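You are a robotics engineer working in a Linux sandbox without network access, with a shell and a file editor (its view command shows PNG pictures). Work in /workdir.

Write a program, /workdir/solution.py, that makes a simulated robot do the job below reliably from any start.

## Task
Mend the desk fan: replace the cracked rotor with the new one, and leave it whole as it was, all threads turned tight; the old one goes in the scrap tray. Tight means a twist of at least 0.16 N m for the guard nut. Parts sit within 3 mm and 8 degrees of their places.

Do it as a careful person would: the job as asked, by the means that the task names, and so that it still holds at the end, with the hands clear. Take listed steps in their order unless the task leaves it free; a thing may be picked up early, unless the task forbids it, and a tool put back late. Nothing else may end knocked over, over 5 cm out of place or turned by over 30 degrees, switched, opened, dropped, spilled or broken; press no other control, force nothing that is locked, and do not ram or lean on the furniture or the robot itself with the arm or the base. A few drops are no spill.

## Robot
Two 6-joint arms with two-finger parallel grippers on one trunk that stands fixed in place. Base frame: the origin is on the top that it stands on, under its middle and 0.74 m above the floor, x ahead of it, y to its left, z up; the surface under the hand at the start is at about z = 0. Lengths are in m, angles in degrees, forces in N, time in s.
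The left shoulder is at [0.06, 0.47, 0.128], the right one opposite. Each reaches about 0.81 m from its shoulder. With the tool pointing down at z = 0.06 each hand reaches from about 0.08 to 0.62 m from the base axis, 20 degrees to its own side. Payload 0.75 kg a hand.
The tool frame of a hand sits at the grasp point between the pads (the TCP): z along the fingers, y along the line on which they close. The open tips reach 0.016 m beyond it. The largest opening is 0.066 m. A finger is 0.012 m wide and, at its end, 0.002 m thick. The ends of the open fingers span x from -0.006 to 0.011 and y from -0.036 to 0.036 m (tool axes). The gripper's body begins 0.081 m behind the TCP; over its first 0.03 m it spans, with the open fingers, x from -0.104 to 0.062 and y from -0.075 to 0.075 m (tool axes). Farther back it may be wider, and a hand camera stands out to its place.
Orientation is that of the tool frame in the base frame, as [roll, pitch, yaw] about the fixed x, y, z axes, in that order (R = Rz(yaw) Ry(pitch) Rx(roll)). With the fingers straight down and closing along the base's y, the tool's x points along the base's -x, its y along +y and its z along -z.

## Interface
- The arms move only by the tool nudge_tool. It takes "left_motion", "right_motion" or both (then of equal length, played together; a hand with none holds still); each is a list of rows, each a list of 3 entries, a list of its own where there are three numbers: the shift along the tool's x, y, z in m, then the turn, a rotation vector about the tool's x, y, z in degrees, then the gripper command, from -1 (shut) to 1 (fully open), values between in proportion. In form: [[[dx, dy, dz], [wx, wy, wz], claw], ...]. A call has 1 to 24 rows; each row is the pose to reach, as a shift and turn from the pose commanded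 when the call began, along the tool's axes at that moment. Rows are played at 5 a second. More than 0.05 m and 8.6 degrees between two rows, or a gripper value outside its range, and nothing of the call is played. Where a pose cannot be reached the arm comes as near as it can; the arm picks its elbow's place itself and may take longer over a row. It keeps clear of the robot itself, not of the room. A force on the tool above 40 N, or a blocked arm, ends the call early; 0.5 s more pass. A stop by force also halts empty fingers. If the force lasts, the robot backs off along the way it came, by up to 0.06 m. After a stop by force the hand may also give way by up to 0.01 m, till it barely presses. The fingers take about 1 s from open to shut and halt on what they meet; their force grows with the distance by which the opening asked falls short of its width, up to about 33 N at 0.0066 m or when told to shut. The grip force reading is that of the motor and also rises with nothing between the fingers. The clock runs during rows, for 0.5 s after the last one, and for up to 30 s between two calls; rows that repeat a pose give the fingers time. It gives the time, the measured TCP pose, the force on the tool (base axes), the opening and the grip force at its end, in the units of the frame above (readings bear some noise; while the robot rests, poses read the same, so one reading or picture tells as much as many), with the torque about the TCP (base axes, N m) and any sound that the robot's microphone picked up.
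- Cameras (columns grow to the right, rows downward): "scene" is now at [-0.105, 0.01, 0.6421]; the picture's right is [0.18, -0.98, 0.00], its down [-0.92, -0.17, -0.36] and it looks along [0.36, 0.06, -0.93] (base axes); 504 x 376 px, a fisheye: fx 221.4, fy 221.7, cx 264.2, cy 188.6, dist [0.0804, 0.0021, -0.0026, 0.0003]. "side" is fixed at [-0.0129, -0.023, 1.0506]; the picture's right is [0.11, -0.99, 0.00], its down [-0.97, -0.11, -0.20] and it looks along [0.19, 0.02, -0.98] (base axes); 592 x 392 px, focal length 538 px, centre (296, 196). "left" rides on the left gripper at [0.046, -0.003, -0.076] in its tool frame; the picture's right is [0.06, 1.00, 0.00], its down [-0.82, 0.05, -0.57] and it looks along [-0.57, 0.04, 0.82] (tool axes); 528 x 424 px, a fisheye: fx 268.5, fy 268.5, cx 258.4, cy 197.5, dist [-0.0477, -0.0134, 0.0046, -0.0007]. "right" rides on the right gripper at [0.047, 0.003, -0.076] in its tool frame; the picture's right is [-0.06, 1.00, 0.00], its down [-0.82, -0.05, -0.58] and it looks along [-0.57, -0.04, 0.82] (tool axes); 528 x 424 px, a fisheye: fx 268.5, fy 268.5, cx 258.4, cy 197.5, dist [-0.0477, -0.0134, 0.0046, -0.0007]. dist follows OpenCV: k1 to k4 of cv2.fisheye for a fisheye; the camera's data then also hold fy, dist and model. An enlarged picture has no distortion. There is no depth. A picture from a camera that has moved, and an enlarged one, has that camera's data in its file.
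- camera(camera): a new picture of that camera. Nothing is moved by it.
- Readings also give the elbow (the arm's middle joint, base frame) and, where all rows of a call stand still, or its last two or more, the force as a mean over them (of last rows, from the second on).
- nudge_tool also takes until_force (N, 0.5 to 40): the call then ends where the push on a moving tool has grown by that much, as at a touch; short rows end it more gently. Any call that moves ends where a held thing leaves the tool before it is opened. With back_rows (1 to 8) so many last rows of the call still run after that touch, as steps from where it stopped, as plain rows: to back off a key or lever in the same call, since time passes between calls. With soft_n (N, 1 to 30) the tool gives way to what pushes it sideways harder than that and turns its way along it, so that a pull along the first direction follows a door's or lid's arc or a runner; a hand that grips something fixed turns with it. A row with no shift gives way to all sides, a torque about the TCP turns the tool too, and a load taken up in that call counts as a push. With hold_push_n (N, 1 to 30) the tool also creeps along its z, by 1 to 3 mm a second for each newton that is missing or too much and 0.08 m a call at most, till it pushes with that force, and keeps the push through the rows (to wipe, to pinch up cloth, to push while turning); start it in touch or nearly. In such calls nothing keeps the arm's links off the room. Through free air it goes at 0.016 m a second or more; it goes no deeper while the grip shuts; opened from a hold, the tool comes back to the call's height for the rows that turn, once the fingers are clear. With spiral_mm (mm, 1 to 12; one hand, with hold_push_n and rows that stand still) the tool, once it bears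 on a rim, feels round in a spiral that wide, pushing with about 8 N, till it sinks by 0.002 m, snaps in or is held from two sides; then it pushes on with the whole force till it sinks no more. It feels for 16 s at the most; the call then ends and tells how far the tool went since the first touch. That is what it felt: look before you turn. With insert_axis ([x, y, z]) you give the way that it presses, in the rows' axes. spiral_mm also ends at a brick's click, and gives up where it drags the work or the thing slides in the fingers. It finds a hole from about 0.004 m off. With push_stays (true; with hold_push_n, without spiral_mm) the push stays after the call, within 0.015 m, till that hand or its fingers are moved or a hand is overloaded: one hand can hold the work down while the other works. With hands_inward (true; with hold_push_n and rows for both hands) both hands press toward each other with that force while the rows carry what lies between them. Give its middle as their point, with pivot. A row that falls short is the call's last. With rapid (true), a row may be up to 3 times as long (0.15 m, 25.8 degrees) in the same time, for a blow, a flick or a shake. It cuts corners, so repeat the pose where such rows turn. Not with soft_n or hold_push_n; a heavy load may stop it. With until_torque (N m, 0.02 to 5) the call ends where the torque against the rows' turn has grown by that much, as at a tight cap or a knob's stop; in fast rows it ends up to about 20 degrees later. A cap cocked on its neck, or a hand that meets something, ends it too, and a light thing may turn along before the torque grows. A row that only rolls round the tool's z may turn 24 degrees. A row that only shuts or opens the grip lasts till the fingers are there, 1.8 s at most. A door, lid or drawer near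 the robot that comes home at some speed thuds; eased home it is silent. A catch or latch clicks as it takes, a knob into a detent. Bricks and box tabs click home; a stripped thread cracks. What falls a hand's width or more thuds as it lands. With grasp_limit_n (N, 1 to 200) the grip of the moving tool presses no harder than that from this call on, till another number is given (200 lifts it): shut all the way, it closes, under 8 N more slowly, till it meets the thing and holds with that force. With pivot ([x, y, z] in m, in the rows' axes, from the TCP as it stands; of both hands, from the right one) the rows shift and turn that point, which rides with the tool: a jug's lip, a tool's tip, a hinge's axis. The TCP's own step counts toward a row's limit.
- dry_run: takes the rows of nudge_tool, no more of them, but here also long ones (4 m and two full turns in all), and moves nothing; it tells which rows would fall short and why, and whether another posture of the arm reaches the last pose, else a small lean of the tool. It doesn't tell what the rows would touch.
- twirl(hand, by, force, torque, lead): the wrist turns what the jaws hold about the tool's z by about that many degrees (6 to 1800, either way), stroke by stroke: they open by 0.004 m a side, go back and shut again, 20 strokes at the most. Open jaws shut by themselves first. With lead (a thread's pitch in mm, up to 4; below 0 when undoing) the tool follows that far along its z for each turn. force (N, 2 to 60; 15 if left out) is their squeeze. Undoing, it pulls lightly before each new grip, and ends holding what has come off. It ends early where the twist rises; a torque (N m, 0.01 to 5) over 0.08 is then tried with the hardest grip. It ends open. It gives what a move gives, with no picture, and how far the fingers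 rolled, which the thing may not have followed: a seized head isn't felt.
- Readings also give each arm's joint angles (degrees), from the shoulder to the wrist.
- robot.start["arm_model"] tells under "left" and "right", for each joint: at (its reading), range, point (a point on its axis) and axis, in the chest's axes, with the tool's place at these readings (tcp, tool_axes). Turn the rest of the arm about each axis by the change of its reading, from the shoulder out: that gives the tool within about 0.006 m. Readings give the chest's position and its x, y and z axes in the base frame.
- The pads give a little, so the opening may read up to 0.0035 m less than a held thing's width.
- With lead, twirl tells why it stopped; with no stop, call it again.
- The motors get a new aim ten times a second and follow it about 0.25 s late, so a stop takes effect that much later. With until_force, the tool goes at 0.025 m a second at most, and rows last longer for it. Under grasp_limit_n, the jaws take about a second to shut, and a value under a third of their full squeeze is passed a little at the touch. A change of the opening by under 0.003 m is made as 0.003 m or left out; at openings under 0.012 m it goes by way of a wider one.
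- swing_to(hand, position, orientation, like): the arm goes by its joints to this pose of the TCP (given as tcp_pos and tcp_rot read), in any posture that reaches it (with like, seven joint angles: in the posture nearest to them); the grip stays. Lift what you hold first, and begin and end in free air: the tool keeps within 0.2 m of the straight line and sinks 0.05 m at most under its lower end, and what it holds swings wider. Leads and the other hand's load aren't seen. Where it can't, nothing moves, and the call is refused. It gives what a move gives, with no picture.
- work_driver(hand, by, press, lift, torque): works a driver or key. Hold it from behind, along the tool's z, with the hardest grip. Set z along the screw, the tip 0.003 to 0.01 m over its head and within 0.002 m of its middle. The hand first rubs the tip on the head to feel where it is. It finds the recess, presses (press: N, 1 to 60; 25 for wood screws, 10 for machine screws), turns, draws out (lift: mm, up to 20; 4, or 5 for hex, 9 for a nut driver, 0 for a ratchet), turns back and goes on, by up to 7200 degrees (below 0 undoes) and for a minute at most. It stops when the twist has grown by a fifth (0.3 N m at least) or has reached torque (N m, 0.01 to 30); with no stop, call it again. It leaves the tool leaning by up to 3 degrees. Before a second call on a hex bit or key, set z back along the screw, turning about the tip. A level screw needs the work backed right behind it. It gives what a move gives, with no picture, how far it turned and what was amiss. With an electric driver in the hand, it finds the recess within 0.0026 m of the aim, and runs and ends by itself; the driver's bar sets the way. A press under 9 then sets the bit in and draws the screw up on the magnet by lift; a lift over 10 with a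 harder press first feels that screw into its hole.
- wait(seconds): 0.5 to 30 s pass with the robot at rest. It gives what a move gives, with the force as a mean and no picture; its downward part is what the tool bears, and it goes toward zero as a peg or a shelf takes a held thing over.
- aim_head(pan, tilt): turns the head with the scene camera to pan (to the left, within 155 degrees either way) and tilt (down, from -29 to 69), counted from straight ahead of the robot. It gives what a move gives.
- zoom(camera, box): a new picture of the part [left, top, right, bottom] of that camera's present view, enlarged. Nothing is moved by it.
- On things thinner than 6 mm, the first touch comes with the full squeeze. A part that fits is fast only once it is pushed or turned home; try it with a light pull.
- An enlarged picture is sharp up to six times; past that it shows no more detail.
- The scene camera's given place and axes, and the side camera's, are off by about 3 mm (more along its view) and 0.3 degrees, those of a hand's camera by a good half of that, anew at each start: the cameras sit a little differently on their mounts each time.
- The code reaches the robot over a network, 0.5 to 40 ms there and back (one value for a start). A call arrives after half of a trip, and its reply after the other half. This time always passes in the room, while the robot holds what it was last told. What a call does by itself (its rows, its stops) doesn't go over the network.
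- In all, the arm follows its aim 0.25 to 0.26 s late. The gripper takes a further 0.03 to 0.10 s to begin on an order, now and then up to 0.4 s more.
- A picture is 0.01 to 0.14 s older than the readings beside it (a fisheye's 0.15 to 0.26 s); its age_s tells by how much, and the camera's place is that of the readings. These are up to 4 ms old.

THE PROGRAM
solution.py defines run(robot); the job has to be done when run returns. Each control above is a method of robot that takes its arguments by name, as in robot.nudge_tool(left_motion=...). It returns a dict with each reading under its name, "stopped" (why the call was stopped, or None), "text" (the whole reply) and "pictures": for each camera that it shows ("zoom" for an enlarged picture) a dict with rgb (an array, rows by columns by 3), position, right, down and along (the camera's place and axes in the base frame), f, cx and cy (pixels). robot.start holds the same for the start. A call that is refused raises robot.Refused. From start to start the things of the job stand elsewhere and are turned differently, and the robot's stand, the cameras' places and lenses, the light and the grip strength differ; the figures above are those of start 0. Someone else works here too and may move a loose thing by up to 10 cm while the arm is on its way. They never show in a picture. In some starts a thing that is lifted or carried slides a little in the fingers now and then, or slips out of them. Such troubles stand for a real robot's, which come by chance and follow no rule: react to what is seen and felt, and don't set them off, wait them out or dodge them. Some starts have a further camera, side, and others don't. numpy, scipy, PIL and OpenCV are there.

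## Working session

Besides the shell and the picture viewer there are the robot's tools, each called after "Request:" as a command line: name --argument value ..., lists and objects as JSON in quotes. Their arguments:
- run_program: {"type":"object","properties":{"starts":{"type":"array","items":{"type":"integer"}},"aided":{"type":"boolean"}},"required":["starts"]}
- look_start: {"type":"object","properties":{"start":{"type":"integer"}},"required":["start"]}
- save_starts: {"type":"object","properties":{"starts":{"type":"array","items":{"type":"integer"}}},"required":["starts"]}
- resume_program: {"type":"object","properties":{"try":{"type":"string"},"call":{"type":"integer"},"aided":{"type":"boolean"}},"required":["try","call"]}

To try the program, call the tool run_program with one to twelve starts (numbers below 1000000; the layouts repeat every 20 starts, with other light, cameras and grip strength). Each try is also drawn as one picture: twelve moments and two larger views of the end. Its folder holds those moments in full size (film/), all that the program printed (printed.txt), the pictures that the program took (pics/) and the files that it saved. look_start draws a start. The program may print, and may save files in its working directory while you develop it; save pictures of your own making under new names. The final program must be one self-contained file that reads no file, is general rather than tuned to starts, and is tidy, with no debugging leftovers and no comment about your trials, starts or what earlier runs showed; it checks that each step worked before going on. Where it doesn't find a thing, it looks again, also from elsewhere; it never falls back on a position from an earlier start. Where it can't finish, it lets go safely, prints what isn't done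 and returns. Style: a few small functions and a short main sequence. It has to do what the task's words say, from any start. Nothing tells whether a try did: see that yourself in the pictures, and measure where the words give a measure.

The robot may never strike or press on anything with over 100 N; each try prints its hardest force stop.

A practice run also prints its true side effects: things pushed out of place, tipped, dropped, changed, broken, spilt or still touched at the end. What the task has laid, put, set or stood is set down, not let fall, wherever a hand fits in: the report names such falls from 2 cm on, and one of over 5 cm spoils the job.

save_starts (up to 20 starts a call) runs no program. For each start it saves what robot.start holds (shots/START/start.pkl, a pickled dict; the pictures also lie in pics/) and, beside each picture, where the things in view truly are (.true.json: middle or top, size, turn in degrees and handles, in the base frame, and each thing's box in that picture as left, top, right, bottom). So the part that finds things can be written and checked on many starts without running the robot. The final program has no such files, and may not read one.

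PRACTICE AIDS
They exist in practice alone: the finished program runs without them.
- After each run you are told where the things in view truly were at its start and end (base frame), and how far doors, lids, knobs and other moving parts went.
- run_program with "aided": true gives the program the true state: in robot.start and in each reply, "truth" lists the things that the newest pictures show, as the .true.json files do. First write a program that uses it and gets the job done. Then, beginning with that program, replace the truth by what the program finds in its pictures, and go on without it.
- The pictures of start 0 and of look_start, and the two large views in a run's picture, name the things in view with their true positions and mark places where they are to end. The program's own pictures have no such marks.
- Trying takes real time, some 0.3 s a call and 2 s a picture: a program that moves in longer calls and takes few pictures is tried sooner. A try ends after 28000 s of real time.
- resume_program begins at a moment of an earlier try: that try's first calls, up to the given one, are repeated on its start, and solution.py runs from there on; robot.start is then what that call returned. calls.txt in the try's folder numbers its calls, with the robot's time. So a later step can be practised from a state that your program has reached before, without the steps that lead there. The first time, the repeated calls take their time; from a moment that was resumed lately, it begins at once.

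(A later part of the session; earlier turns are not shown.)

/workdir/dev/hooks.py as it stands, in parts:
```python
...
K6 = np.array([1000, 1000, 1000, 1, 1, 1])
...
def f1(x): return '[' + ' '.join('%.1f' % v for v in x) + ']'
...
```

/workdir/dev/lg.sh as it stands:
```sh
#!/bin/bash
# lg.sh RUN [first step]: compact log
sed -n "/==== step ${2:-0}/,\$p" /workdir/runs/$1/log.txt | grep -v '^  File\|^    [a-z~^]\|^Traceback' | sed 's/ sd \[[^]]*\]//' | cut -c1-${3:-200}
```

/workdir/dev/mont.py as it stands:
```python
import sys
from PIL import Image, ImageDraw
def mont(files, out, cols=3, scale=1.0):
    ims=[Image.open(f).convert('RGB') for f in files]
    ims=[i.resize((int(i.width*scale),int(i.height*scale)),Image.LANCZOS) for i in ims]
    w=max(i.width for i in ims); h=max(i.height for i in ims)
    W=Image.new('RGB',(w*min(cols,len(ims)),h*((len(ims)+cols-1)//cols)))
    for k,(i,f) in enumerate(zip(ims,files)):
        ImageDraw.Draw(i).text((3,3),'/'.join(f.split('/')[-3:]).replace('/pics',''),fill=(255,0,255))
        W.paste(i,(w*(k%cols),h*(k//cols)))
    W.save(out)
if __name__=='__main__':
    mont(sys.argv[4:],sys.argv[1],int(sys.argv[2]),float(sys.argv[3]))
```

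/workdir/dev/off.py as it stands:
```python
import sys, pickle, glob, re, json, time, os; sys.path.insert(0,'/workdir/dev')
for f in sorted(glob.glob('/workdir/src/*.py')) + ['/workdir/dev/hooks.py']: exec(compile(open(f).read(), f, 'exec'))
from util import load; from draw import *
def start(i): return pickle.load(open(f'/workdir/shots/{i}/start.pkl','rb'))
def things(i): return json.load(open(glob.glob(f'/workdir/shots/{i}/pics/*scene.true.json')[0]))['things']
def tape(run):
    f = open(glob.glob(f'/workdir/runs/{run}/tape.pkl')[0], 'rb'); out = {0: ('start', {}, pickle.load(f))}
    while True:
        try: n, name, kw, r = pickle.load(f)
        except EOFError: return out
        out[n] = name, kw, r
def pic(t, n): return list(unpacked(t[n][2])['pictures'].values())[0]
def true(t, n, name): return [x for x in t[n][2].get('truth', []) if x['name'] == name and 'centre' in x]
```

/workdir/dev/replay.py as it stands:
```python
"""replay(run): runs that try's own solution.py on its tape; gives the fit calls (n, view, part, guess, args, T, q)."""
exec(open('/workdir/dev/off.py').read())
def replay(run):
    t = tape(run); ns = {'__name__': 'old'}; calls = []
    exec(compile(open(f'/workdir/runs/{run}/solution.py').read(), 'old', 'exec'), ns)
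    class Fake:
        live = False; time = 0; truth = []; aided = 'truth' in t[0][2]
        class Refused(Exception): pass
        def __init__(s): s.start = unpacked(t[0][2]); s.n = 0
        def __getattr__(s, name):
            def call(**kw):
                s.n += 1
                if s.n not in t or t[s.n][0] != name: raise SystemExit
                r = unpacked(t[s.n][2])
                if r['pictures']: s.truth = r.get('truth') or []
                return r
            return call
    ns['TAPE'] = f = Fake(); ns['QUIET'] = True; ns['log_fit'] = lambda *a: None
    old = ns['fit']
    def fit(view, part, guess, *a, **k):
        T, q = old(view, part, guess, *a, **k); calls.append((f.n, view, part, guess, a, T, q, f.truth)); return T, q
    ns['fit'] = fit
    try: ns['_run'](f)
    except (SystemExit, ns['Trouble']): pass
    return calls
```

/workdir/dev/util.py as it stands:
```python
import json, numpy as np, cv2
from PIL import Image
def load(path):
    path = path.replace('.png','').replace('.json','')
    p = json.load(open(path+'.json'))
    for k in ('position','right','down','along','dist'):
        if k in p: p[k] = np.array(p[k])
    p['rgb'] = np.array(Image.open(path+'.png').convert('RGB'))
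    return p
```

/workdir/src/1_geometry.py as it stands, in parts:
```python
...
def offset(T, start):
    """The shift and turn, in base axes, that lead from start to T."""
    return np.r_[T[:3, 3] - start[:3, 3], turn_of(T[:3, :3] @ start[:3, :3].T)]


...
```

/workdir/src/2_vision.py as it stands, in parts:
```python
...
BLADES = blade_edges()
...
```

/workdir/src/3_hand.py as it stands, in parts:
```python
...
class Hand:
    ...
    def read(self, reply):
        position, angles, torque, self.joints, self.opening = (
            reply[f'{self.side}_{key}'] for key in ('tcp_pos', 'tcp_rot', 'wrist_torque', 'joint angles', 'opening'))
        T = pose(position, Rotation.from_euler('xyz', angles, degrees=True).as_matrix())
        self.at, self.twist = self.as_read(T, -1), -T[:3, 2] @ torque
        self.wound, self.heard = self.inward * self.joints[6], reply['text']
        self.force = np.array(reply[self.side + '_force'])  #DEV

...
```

```bash
cd /workdir; cat > /tmp/a.py <<'E'
exec(open('/workdir/dev/off.py').read())
t=tape('039_start0'); last=None
for n in sorted(t):
    x=true(t,n,'leaflet')
    if x and x[0]['centre']!=last: last=x[0]['centre']; print(n,t[n][0],last,x[0].get('yaw'))
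    elif x and n>225: print('same',n)
E
python3 /tmp/a.py; dev/lg.sh 039_start0 3 170 | grep -v 'sink\|settle' | head -40; for r in 1 19 2; do grep -h 'behind\|pull\|pop' runs/039_start$r/log.txt | cut -c1-150 | (head -2; tail -3); done; python3 dev/mont.py /tmp/m.png 2 0.5 runs/039_start0/fits/0260* runs/039_start2/fits/0267*
```

```text
0 start [0.475, 0.102, 0.133] -76.0
same 226
same 227
same 228
same 229
same 230
same 231
same 232
same 233
same 234
same 235
same 236
same 237
same 238
same 239
same 240
same 241
same 242
same 243
same 244
same 245
same 246
same 247
same 248
same 249
same 250
251 nudge_tool [0.482, 0.108, 0.133] -79.0
same 252
same 253
same 254
same 255
same 256
same 257
same 258
same 259
same 260
same 261
same 262
same 263
 208  321 ==== step 3 scrapping the cracked rotor
 211  322   fit fan S q 1.00 n 205 d [1.3 -0.0 1.2 -0.1 -0.2 0.0] at [179.0 -22.3 100.2] y-92 t0.2 TRUE [179.0 -24.0 53.0] y-92.0 t0
 214  325   fit scrap tray S q 0.97 n 80 d [1.3 1.6 -5.9 0.7 1.4 9.0] at [178.3 278.6 -5.9] y-81 t1.5 TRUE [172.0 269.0 15.0] y-82.0 t0
 218  336   fit fan r q 0.77 n 183 d [5.7 -2.7 6.4 1.5 -0.9 -2.2] at [184.6 -25.0 105.4] y-94 t1.7 TRUE [179.0 -24.0 53.0] y-92.0 t0
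 218  336   tilt right [3.2 -1.2 0.0]
 220  339   fit fan r q 0.77 n 169 d [1.7 -0.5 0.2 0.2 -0.2 -0.2] at [185.6 -26.8 103.7] y-94 t0.3 TRUE [179.0 -24.0 53.0] y-92.0 t0
 224  344     true [('k fan', [0.178, -0.022, 0.053], -89.0, 0), ('rotor', [0.177, -0.024, 0.078], -89.0, 0)]
 228  351   fit fan l q 0.86 n 153 d [-0.8 -1.4 10.5 -1.9 -3.6 -1.6] at [178.1 -23.7 109.5] y-94 t4.0 TRUE [178.0 -22.0 53.0] y-89.0 t0
 228  351   tilt left [-3.2 -3.3 0.0]
 230  354   fit fan l q 0.83 n 145 d [1.9 0.1 -0.2 0.3 -0.5 0.7] at [176.6 -21.8 109.3] y-93 t0.6 TRUE [178.0 -22.0 53.0] y-89.0 t0
 231  354   fit cracked rotor l q 0.77 n 97 d [-0.0 -0.4 0.1 0.2 0.0 -10.2] at [176.8 -22.0 75.4] y-103 t0.7 TRUE [177.0 -24.0 78.0] y-89.0 t0
 234  358   pull 8 [0.1 0.0 0.2 -0.1 0.0 -0.1] [-0.7  3.7 -4.9] | [2.9 -0.7 -1.3 -0.3 0.5 -0.7] [ 2.4 -0.5 24.6]
 235  359   pull 11 [0.0 0.0 0.3 -0.0 -0.1 -0.1] [ 1.6  1.9 -5.1] | [2.8 -0.7 -1.4 -0.3 0.5 -0.7] [ 4.8 -3.5 31.9]
 236  360   pull 14 [-0.1 -0.1 0.6 -0.0 -0.3 -0.1] [ -4.2  13.6 -16.9] | [2.6 -0.8 -1.5 -0.3 0.5 -0.7] [ 0.8 -4.  32.5]
 237  361   pull 17 [-0.2 -1.2 1.4 -0.2 -0.4 -0.4] [ -1.6   9.8 -14.8] | [2.0 -1.3 -1.9 -0.3 0.6 -0.7] [ 0.5 -3.8 28.5]
 238  362   pull 20 [-0.5 -1.5 1.9 -0.3 -0.5 -0.6] [ -4.   12.3 -20.6] | [1.5 -1.6 -2.3 -0.4 0.6 -0.7] [ 0.  -4.5 28.3]
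 239  363   pull 23 [-1.1 -2.4 3.1 -0.5 -0.4 -0.5] [ -4.2  12.8 -23.6] | [0.8 -1.9 -3.1 -0.6 0.7 -0.6] [-1.5 -6.4 27.5]
 240  364   !! nudge_tool ['heard: pop']
 240  364   pull 26 [2.4 -12.4 29.2 -4.3 -1.2 0.2] [ -0.4   2.1 -10.2] | [-0.1 -2.5 -4.3 -0.7 0.3 0.1] [-1.7 -4.7 29.2]
 241  365   popped [-2.4 0.9 24.0 0.3 0.2 -0.4] [-1.6  4.7 -0.6]
 257  392   fit scrap tray S q 0.96 n 80 d [1.0 1.3 -5.4 0.8 1.5 9.1] at [178.0 278.3 -5.4] y-81 t1.7 TRUE [172.0 269.0 15.0] y-82.0 t0
 260  400   fit cracked rotor l q 0.47 n 77 d [5.4 3.9 -2.6 8.1 -15.3 3.1] at [180.4 284.3 38.6] y-154 t16.8 TRUE [177.0 290.0 46.0] y-143.0 t20
 260  400 Traceback (most recent call last):
    _run(TAPE)
    T[:2, 3] = hand.measure(holder, spot, 0.02, 6, 0.012, 4)[:2, 3]
               ~~~~~~~~~~~~^^^^^^^^^^^^^^^^^^^^^^^^^^^^^^^^^
<run_path>.Trouble: the cracked rotor has slipped

  63  109   behind [1.8 13.2] [ 6.2 15.6  1.8]
 155  256   behind [2.0 10.5] [ 4.7 -5.9 -3.7]
  67  116   behind [0.9 12.3] [ 3.8  5.6 -4.2]
 156  264   behind [1.9 12.2] [  1.4 -11.9  -3.4]
  68  113   behind [2.5 13.3] [ 4.6  6.1 -3.1]
 153  244   behind [1.1 11.4] [-0.3  1.3 -9.8]
```

View /tmp/m.png

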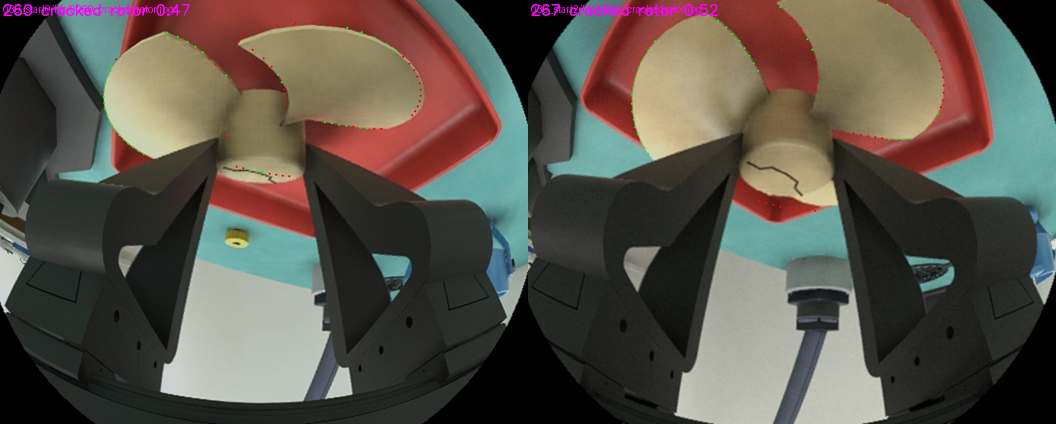

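```bash
cd /workdir; cat > /tmp/a.py <<'E'
exec(open('/workdir/dev/off.py').read())
t=tape('039_start0')
for n in range(240,260):
    name,kw,r=t[n]
    if name=='nudge_tool':
        s=[k for k in kw if 'motion' in k]
        x=true(t,n,'cracked rotor')
        print(n,[(k[0],len(kw[k])) for k in s],f1(np.array(r['left_tcp_pos'])*1000),f1(r['left_tcp_rot']),f1(np.array(r['right_tcp_pos'])*1000), x and (x[0]['centre'],x[0]['tilt']), r['left_force'])
print([x for x in things(0) if x['name']=='leaflet'])
E
python3 /tmp/a.py; cat dev/paths.py | head -50; cat dev/col.py | head -70
```

```text
240 [('r', 2), ('l', 2)] [179.9 -29.4 136.3] [180.0 32.7 85.7] [118.7 -61.1 93.5] ([0.179, -0.035, 0.104], 15) [-0.4, 2.1, -10.2]
241 [('l', 5)] [175.1 -16.1 131.1] [-178.1 28.2 85.8] [118.6 -61.1 93.5] ([0.175, -0.019, 0.099], 20) [-1.6, 4.7, -0.6]
242 [('r', 4)] [175.2 -16.1 131.2] [-178.1 28.2 85.8] [118.7 -61.0 93.7] ([0.175, -0.019, 0.099], 20) [-1.6, 4.9, -1.5]
243 [('r', 2)] [175.3 -16.2 131.2] [-178.1 28.2 85.8] [117.5 -61.7 92.5] ([0.175, -0.019, 0.099], 20) [-2.1, 3.6, -1.4]
244 [('r', 2)] [175.3 -16.2 131.2] [-178.1 28.2 85.9] [117.1 -61.8 92.6] ([0.175, -0.019, 0.099], 20) [-0.9, 3.1, -1.4]
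245 [('r', 2)] [175.4 -16.2 131.1] [-178.1 28.2 85.9] [117.0 -61.9 93.9] ([0.175, -0.019, 0.099], 20) [-2.0, 3.8, -1.2]
246 [('r', 2)] [175.4 -16.2 131.1] [-178.1 28.2 85.9] [116.7 -61.5 100.7] ([0.176, -0.019, 0.099], 20) [-2.0, 2.3, -0.9]
247 [('r', 5)] [175.5 -16.2 131.1] [-178.1 28.2 85.9] [127.0 -79.9 128.6] ([0.176, -0.019, 0.099], 20) [-0.9, 2.6, -1.3]
248 [('r', 3)] [175.5 -16.2 131.1] [-178.1 28.2 85.9] [138.3 -105.1 158.8] ([0.176, -0.019, 0.099], 20) [-1.4, 2.8, -0.6]
249 [('l', 5)] [175.5 -15.0 139.4] [-178.1 28.6 86.1] [138.3 -105.4 158.8] ([0.176, -0.018, 0.107], 20) [1.9, -7.0, -5.5]
250 [('l', 3)] [175.4 -14.9 157.1] [-179.0 30.5 85.6] [138.2 -105.5 158.9] ([0.176, -0.019, 0.124], 18) [3.6, -10.0, -2.8]
251 [('l', 24)] [351.0 389.9 181.1] [-176.5 0.9 164.6] [138.1 -105.8 159.0] ([0.347, 0.395, 0.16], 45) [11.8, -3.6, 1.4]
252 [('l', 2)] [350.1 391.2 181.0] [-176.7 0.8 165.0] [138.1 -105.9 159.1] ([0.347, 0.396, 0.16], 45) [11.4, -2.3, 1.7]
253 [('r', 24)] [349.3 391.3 181.0] [-176.7 0.8 165.0] [312.8 -265.0 183.6] ([0.346, 0.397, 0.16], 45) [10.0, -2.0, 0.1]
254 [('r', 16)] [348.9 391.4 181.1] [-176.7 0.8 165.0] [351.5 -390.3 181.1] ([0.346, 0.397, 0.16], 45) [7.5, -0.4, -0.2]
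258 [('l', 24)] [230.1 227.2 185.7] [178.3 27.2 37.1] [350.7 -390.9 180.8] ([0.23, 0.234, 0.156], 23) [-8.1, 7.5, -4.8]
259 [('l', 6)] [180.4 280.9 72.9] [178.1 28.4 30.5] [350.7 -391.0 180.9] ([0.177, 0.29, 0.046], 20) [8.7, -6.1, -1.3]
[{'name': 'leaflet', 'centre': [0.475, 0.102, 0.133], 'size': [0.42, 0.193, 0.265], 'yaw': -76.0, 'tilt': 0, 'foot_top_z': [0.0, 0.265], 'box': [195, 34, 343, 129]}]
__name__='x'; exec(open('/workdir/dev/col.py').read())
QUIET=True
class R: start=start(0)
b=Bench(R()); PATH=[]
def play(paths,**k):
    for h,p in paths.items(): PATH.extend(p); h.aim=h.at=p[-1]
G={o:gripper(o)[::3] for o in (.004,.018,.032,.052)}
def body(h,T,o):
    w=apply(T,-.2*UP); d=w-h.shoulder; L=norm(d); ax=np.cross(d,UP); ax/=norm(ax)
    el=h.shoulder+turn(ax*np.degrees(np.arccos(min(L/.606,1))))@d/L*.303
    u=(el-w)/norm(el-w); v=np.cross(u,ax)
    F=np.array([w+u*s+.03*(np.cos(a)*ax+np.sin(a)*v) for s in np.arange(-.02,.3,.012) for a in np.arange(0,6.28,.5)])
    return np.vstack([apply(T,G[o]),F])
def clear(h,o,other,oo):
    tr=cKDTree(body(other,other.aim,oo)); d=min(tr.query(body(h,T,o),distance_upper_bound=.1)[0].min() for T in PATH); PATH.clear(); return int(min(d,.099)*1000)
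H,P=b.right,b.left
for i in range(20):
    f=[t for t in things(i) if t['name']=='desk fan' and 'centre' in t][0]; out=[]
    for dy in (-5,12):
        F=pose((*f['centre'][:2],.099))@spin(f['yaw']+dy)
        side=spin(-60 if f['yaw']+dy>-125 else 30)
        wall=F@side@pose((0.0725,-0.009,-0.019))@hand_down(90,-40)@pose((0,0,-.016)); hub=F@SEAT@side@spin(-32)@grasp_of(OLD_ROTOR,25)
        H.park();P.park(); H.aim=wall; PATH.clear()
        P.travel(above(hub,.07)); P.follow([P.within_reach(hub)],.01); a=clear(P,.052,H,.004)
        P.aim=above(hub,.025); H.follow([above(wall,.004),above(wall,.004)@pose(-UP*.075)],.01); c=clear(H,.018,P,.032)
        P.follow([P.raised(P.aim,2.5)]); P.park(); d=clear(P,.032,H,.018)
        out.append((a,c,d,H.at_ease(wall),H.at_ease(above(wall,.06)),P.at_ease(hub)))
    print(i,f['yaw'],[tuple(int(x) for x in o) for o in out])
exec(open('/workdir/dev/off.py').read())
from scipy.spatial import cKDTree
def box(x0,x1,y0,y1,z0,z1,d=6):
    g=[np.linspace(a,b,max(2,int(abs(b-a)/d)+1)) for a,b in ((x0,x1),(y0,y1),(z0,z1))]
    P=np.stack(np.meshgrid(*g,indexing='ij'),-1).reshape(-1,3)
    lo,hi=P.min(0),P.max(0)
    return P[np.any((P==lo)|(P==hi),1)]/1000
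def gripper(o, tips=True):
    o=o*500; P=[box(-30,30,-76,76,-102,-88),box(-22,22,-76,76,-88,-75),box(-38,17,-20,20,-137,-100),box(-75,-38,-22,22,-140,-115),box(-115,-75,-22,22,-135,-99),box(42,62,-9,9,-97,-75),box(-28,28,-28,28,-260,-137,9)]
    for s in (-1,1):
        P.append(box(-21,21,s*(o+5),s*(o+28),-75,-50))
        for z in np.arange(-50,17 if tips else -15,6):
            f=(16-z)/66; P.append(box(-2-20*f,10+12*f,s*o,s*(o+2+28*f),z,z+.1))
    return np.vstack(P)
M=start(0)['arm_model']
def ik(T,side):
    sh=np.array([.06,.47 if side=='left' else -.47,.128]); w=apply(T,-.2*UP)-sh; d=norm(w)
    if d>.606: return d,0,0,0
    h=bearing(w); el=np.degrees(np.arctan2(w[2],norm(w[:2])))-np.degrees(np.arccos(d/.606))
    F=turn(UP*h)@turn([0,90-el,0])   # z along forearm, x down
    F=F@turn(UP*180)                 # x up
    a,b,c=Rotation.from_matrix(F.T@T[:3,:3]).as_euler('ZYZ',degrees=True)
    # natural: bend downward
    a,c=wrapped(a+180),wrapped(c)
    return d,a,b,c
if __name__=='__main__':
    print(M['right']['range'])
    t=tape('033_start5'); r=t[210][2]
    Ts={}
    for s in ('left','right'):
        T=Ts[s]=pose(r[s+'_tcp_pos'],Rotation.from_euler('xyz',r[s+'_tcp_rot'],degrees=True).as_matrix()); print(s,ik(T,s),r[s+'_joint angles'])
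    d,i=cKDTree(apply(Ts['right'],gripper(.004))).query(apply(Ts['left'],gripper(.052))); k=d.argmin(); print(d.min(),gripper(.052)[k],gripper(.004)[i[k]])
```

```bash
cd /workdir; cat > /tmp/a.py <<'E'
exec(open('/workdir/dev/replay.py').read())
QUIET=True
log_fit=lambda *a: None
cols={'R':np.array([1,0,0])/70,'RG':np.array([1,1,0])/100,'G2':np.array([.6,1,0])/70}
for run in ('039_start0','039_start2','039_start1','038_start5','039_start19'):
    for n,view,part,guess,a,T,q,truth in replay(run):
        if 'rotor' in part.name:
            out=[]
            for k,c in cols.items():
                B=BLADES.copy(); B[:,9:]=c
                T2,q2=fit(view,part._replace(edges=lambda eye:B),guess,*a)
                out.append('%s %.2f %s'%(k,q2,f1(offset(T2,T)*K6)[:-1].rsplit(' ',1)[0]))
            print(run[4:],n,part.name[:3],'S' if not view.hand else 'h',' | '.join(out))
E
python3 /tmp/a.py
```

```text
start0 231 cra h R 0.77 [0.0 0.0 0.0 0.0 0.0 | RG 0.74 [0.0 -0.0 -0.0 0.0 0.0 | G2 0.73 [0.0 -0.0 -0.0 0.0 0.0
start0 260 cra h R 0.47 [0.0 0.0 0.0 0.0 0.0 | RG 0.34 [0.7 1.5 1.5 -5.3 3.5 | G2 0.37 [0.8 2.0 1.9 -6.4 3.3
start2 242 cra h R 0.74 [0.0 0.0 0.0 0.0 0.0 | RG 0.72 [0.0 -0.0 -0.0 -0.0 -0.0 | G2 0.72 [0.0 -0.0 0.0 -0.0 -0.0
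start2 267 cra h R 0.52 [0.0 0.0 0.0 0.0 0.0 | RG 0.84 [-0.1 -0.1 -0.1 0.3 -0.1 | G2 0.85 [-0.1 -0.1 -0.2 0.3 -0.1
start1 243 cra h R 0.80 [0.0 0.0 0.0 0.0 0.0 | RG 0.80 [0.0 0.0 0.0 -0.0 -0.0 | G2 0.80 [0.0 0.0 0.0 -0.0 -0.0
start1 269 cra h R 0.76 [0.0 0.0 0.0 0.0 0.0 | RG 0.85 [-0.0 0.0 -0.0 0.1 -0.1 | G2 0.85 [0.0 -0.0 0.0 -0.1 0.0
start1 287 cra S R 0.84 [0.0 0.0 0.0 0.0 0.0 | RG 0.85 [-0.0 -0.0 0.0 0.0 0.0 | G2 0.85 [-0.0 -0.0 0.1 0.0 0.0
start1 296 new S R 0.97 [0.0 0.0 0.0 0.0 0.0 | RG 0.97 [0.0 -0.0 -0.0 -0.0 0.0 | G2 0.97 [0.0 -0.0 -0.0 -0.0 0.0
start1 304 new h R 1.00 [0.0 0.0 0.0 0.0 0.0 | RG 1.00 [0.0 0.0 0.0 0.0 0.0 | G2 1.00 [0.0 0.0 0.0 0.0 0.0
start1 307 new h R 0.03 [0.0 0.0 0.0 0.0 0.0 | RG 0.03 [0.1 -0.0 -0.0 0.0 -0.0 | G2 0.04 [-1.7 -9.8 -1.9 -0.1 -0.1
start5 213 cra h R 0.76 [0.0 0.0 0.0 0.0 0.0 | RG 0.75 [0.0 0.0 -0.0 -0.0 -0.0 | G2 0.74 [0.0 0.0 -0.0 -0.0 0.0
start5 239 cra h R 0.66 [0.0 0.0 0.0 0.0 0.0 | RG 0.83 [0.1 -0.1 -0.1 -0.0 0.0 | G2 0.84 [0.1 -0.1 -0.0 -0.1 -0.0
start5 259 cra S R 0.83 [0.0 0.0 0.0 0.0 0.0 | RG 0.84 [-0.0 -0.0 0.0 -0.0 0.0 | G2 0.84 [-0.0 -0.0 0.0 -0.0 0.0
start5 268 new S R 0.97 [0.0 0.0 0.0 0.0 0.0 | RG 0.97 [0.0 -0.0 -0.0 0.0 -0.0 | G2 0.97 [0.0 -0.0 -0.0 0.0 -0.0
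start5 276 new h R 1.00 [0.0 0.0 0.0 0.0 0.0 | RG 1.00 [0.0 0.0 -0.0 -0.0 0.0 | G2 1.00 [0.0 0.0 -0.0 -0.0 0.0
start5 278 new h R 1.00 [0.0 0.0 0.0 0.0 0.0 | RG 1.00 [0.0 0.0 -0.0 0.0 -0.0 | G2 1.00 [0.0 0.0 -0.0 -0.0 -0.0
start5 283 new h R 1.00 [0.0 0.0 0.0 0.0 0.0 | RG 1.00 [0.0 -0.0 -0.0 -0.0 0.0 | G2 0.99 [0.0 0.0 -0.0 -0.0 0.0
start5 287 new h R 0.91 [0.0 0.0 0.0 0.0 0.0 | RG 0.91 [0.0 -0.0 -0.0 -0.0 -0.0 | G2 0.91 [0.0 -0.0 -0.0 0.0 0.0
start5 290 new h R 1.00 [0.0 0.0 0.0 0.0 0.0 | RG 1.00 [0.0 -0.0 -0.0 -0.0 0.0 | G2 1.00 [0.0 -0.0 -0.0 -0.0 0.0
start5 292 new h R 1.00 [0.0 0.0 0.0 0.0 0.0 | RG 1.00 [0.0 0.0 -0.0 -0.0 0.0 | G2 1.00 [0.0 0.0 -0.0 -0.0 0.0
start5 301 new h R 1.00 [0.0 0.0 0.0 0.0 0.0 | RG 1.00 [-0.0 0.0 -0.0 -0.0 -0.0 | G2 1.00 [-0.0 -0.0 -0.0 0.0 -0.0
start5 306 new h R 1.00 [0.0 0.0 0.0 0.0 0.0 | RG 1.00 [0.0 0.0 -0.0 0.0 -0.0 | G2 1.00 [-0.0 0.0 0.0 0.0 -0.0
start19 247 cra h R 0.76 [0.0 0.0 0.0 0.0 0.0 | RG 0.73 [0.0 -0.0 -0.0 0.0 -0.0 | G2 0.72 [0.0 -0.0 -0.0 0.0 -0.0
start19 273 cra h R 0.65 [0.0 0.0 0.0 0.0 0.0 | RG 0.72 [0.1 0.0 0.2 -0.6 -0.0 | G2 0.70 [0.0 0.0 0.2 -0.8 -0.1
start19 293 cra S R 0.83 [0.0 0.0 0.0 0.0 0.0 | RG 0.83 [0.0 -0.0 -0.0 -0.0 -0.0 | G2 0.83 [0.0 -0.0 -0.0 -0.0 -0.0
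start19 305 new S R 0.98 [0.0 0.0 0.0 0.0 0.0 | RG 0.98 [0.1 -0.0 -0.1 -0.0 -0.0 | G2 0.98 [0.1 -0.0 -0.1 -0.0 0.0
start19 313 new h R 0.99 [0.0 0.0 0.0 0.0 0.0 | RG 0.99 [0.0 0.0 -0.0 0.0 -0.0 | G2 0.99 [0.0 0.0 -0.0 0.0 -0.0
start19 316 new h R 0.00 [0.0 0.0 0.0 0.0 0.0 | RG 0.03 [-1.4 -1.3 -0.3 -0.0 -0.0 | G2 0.03 [-1.3 -1.3 -0.3 -0.0 -0.0
```

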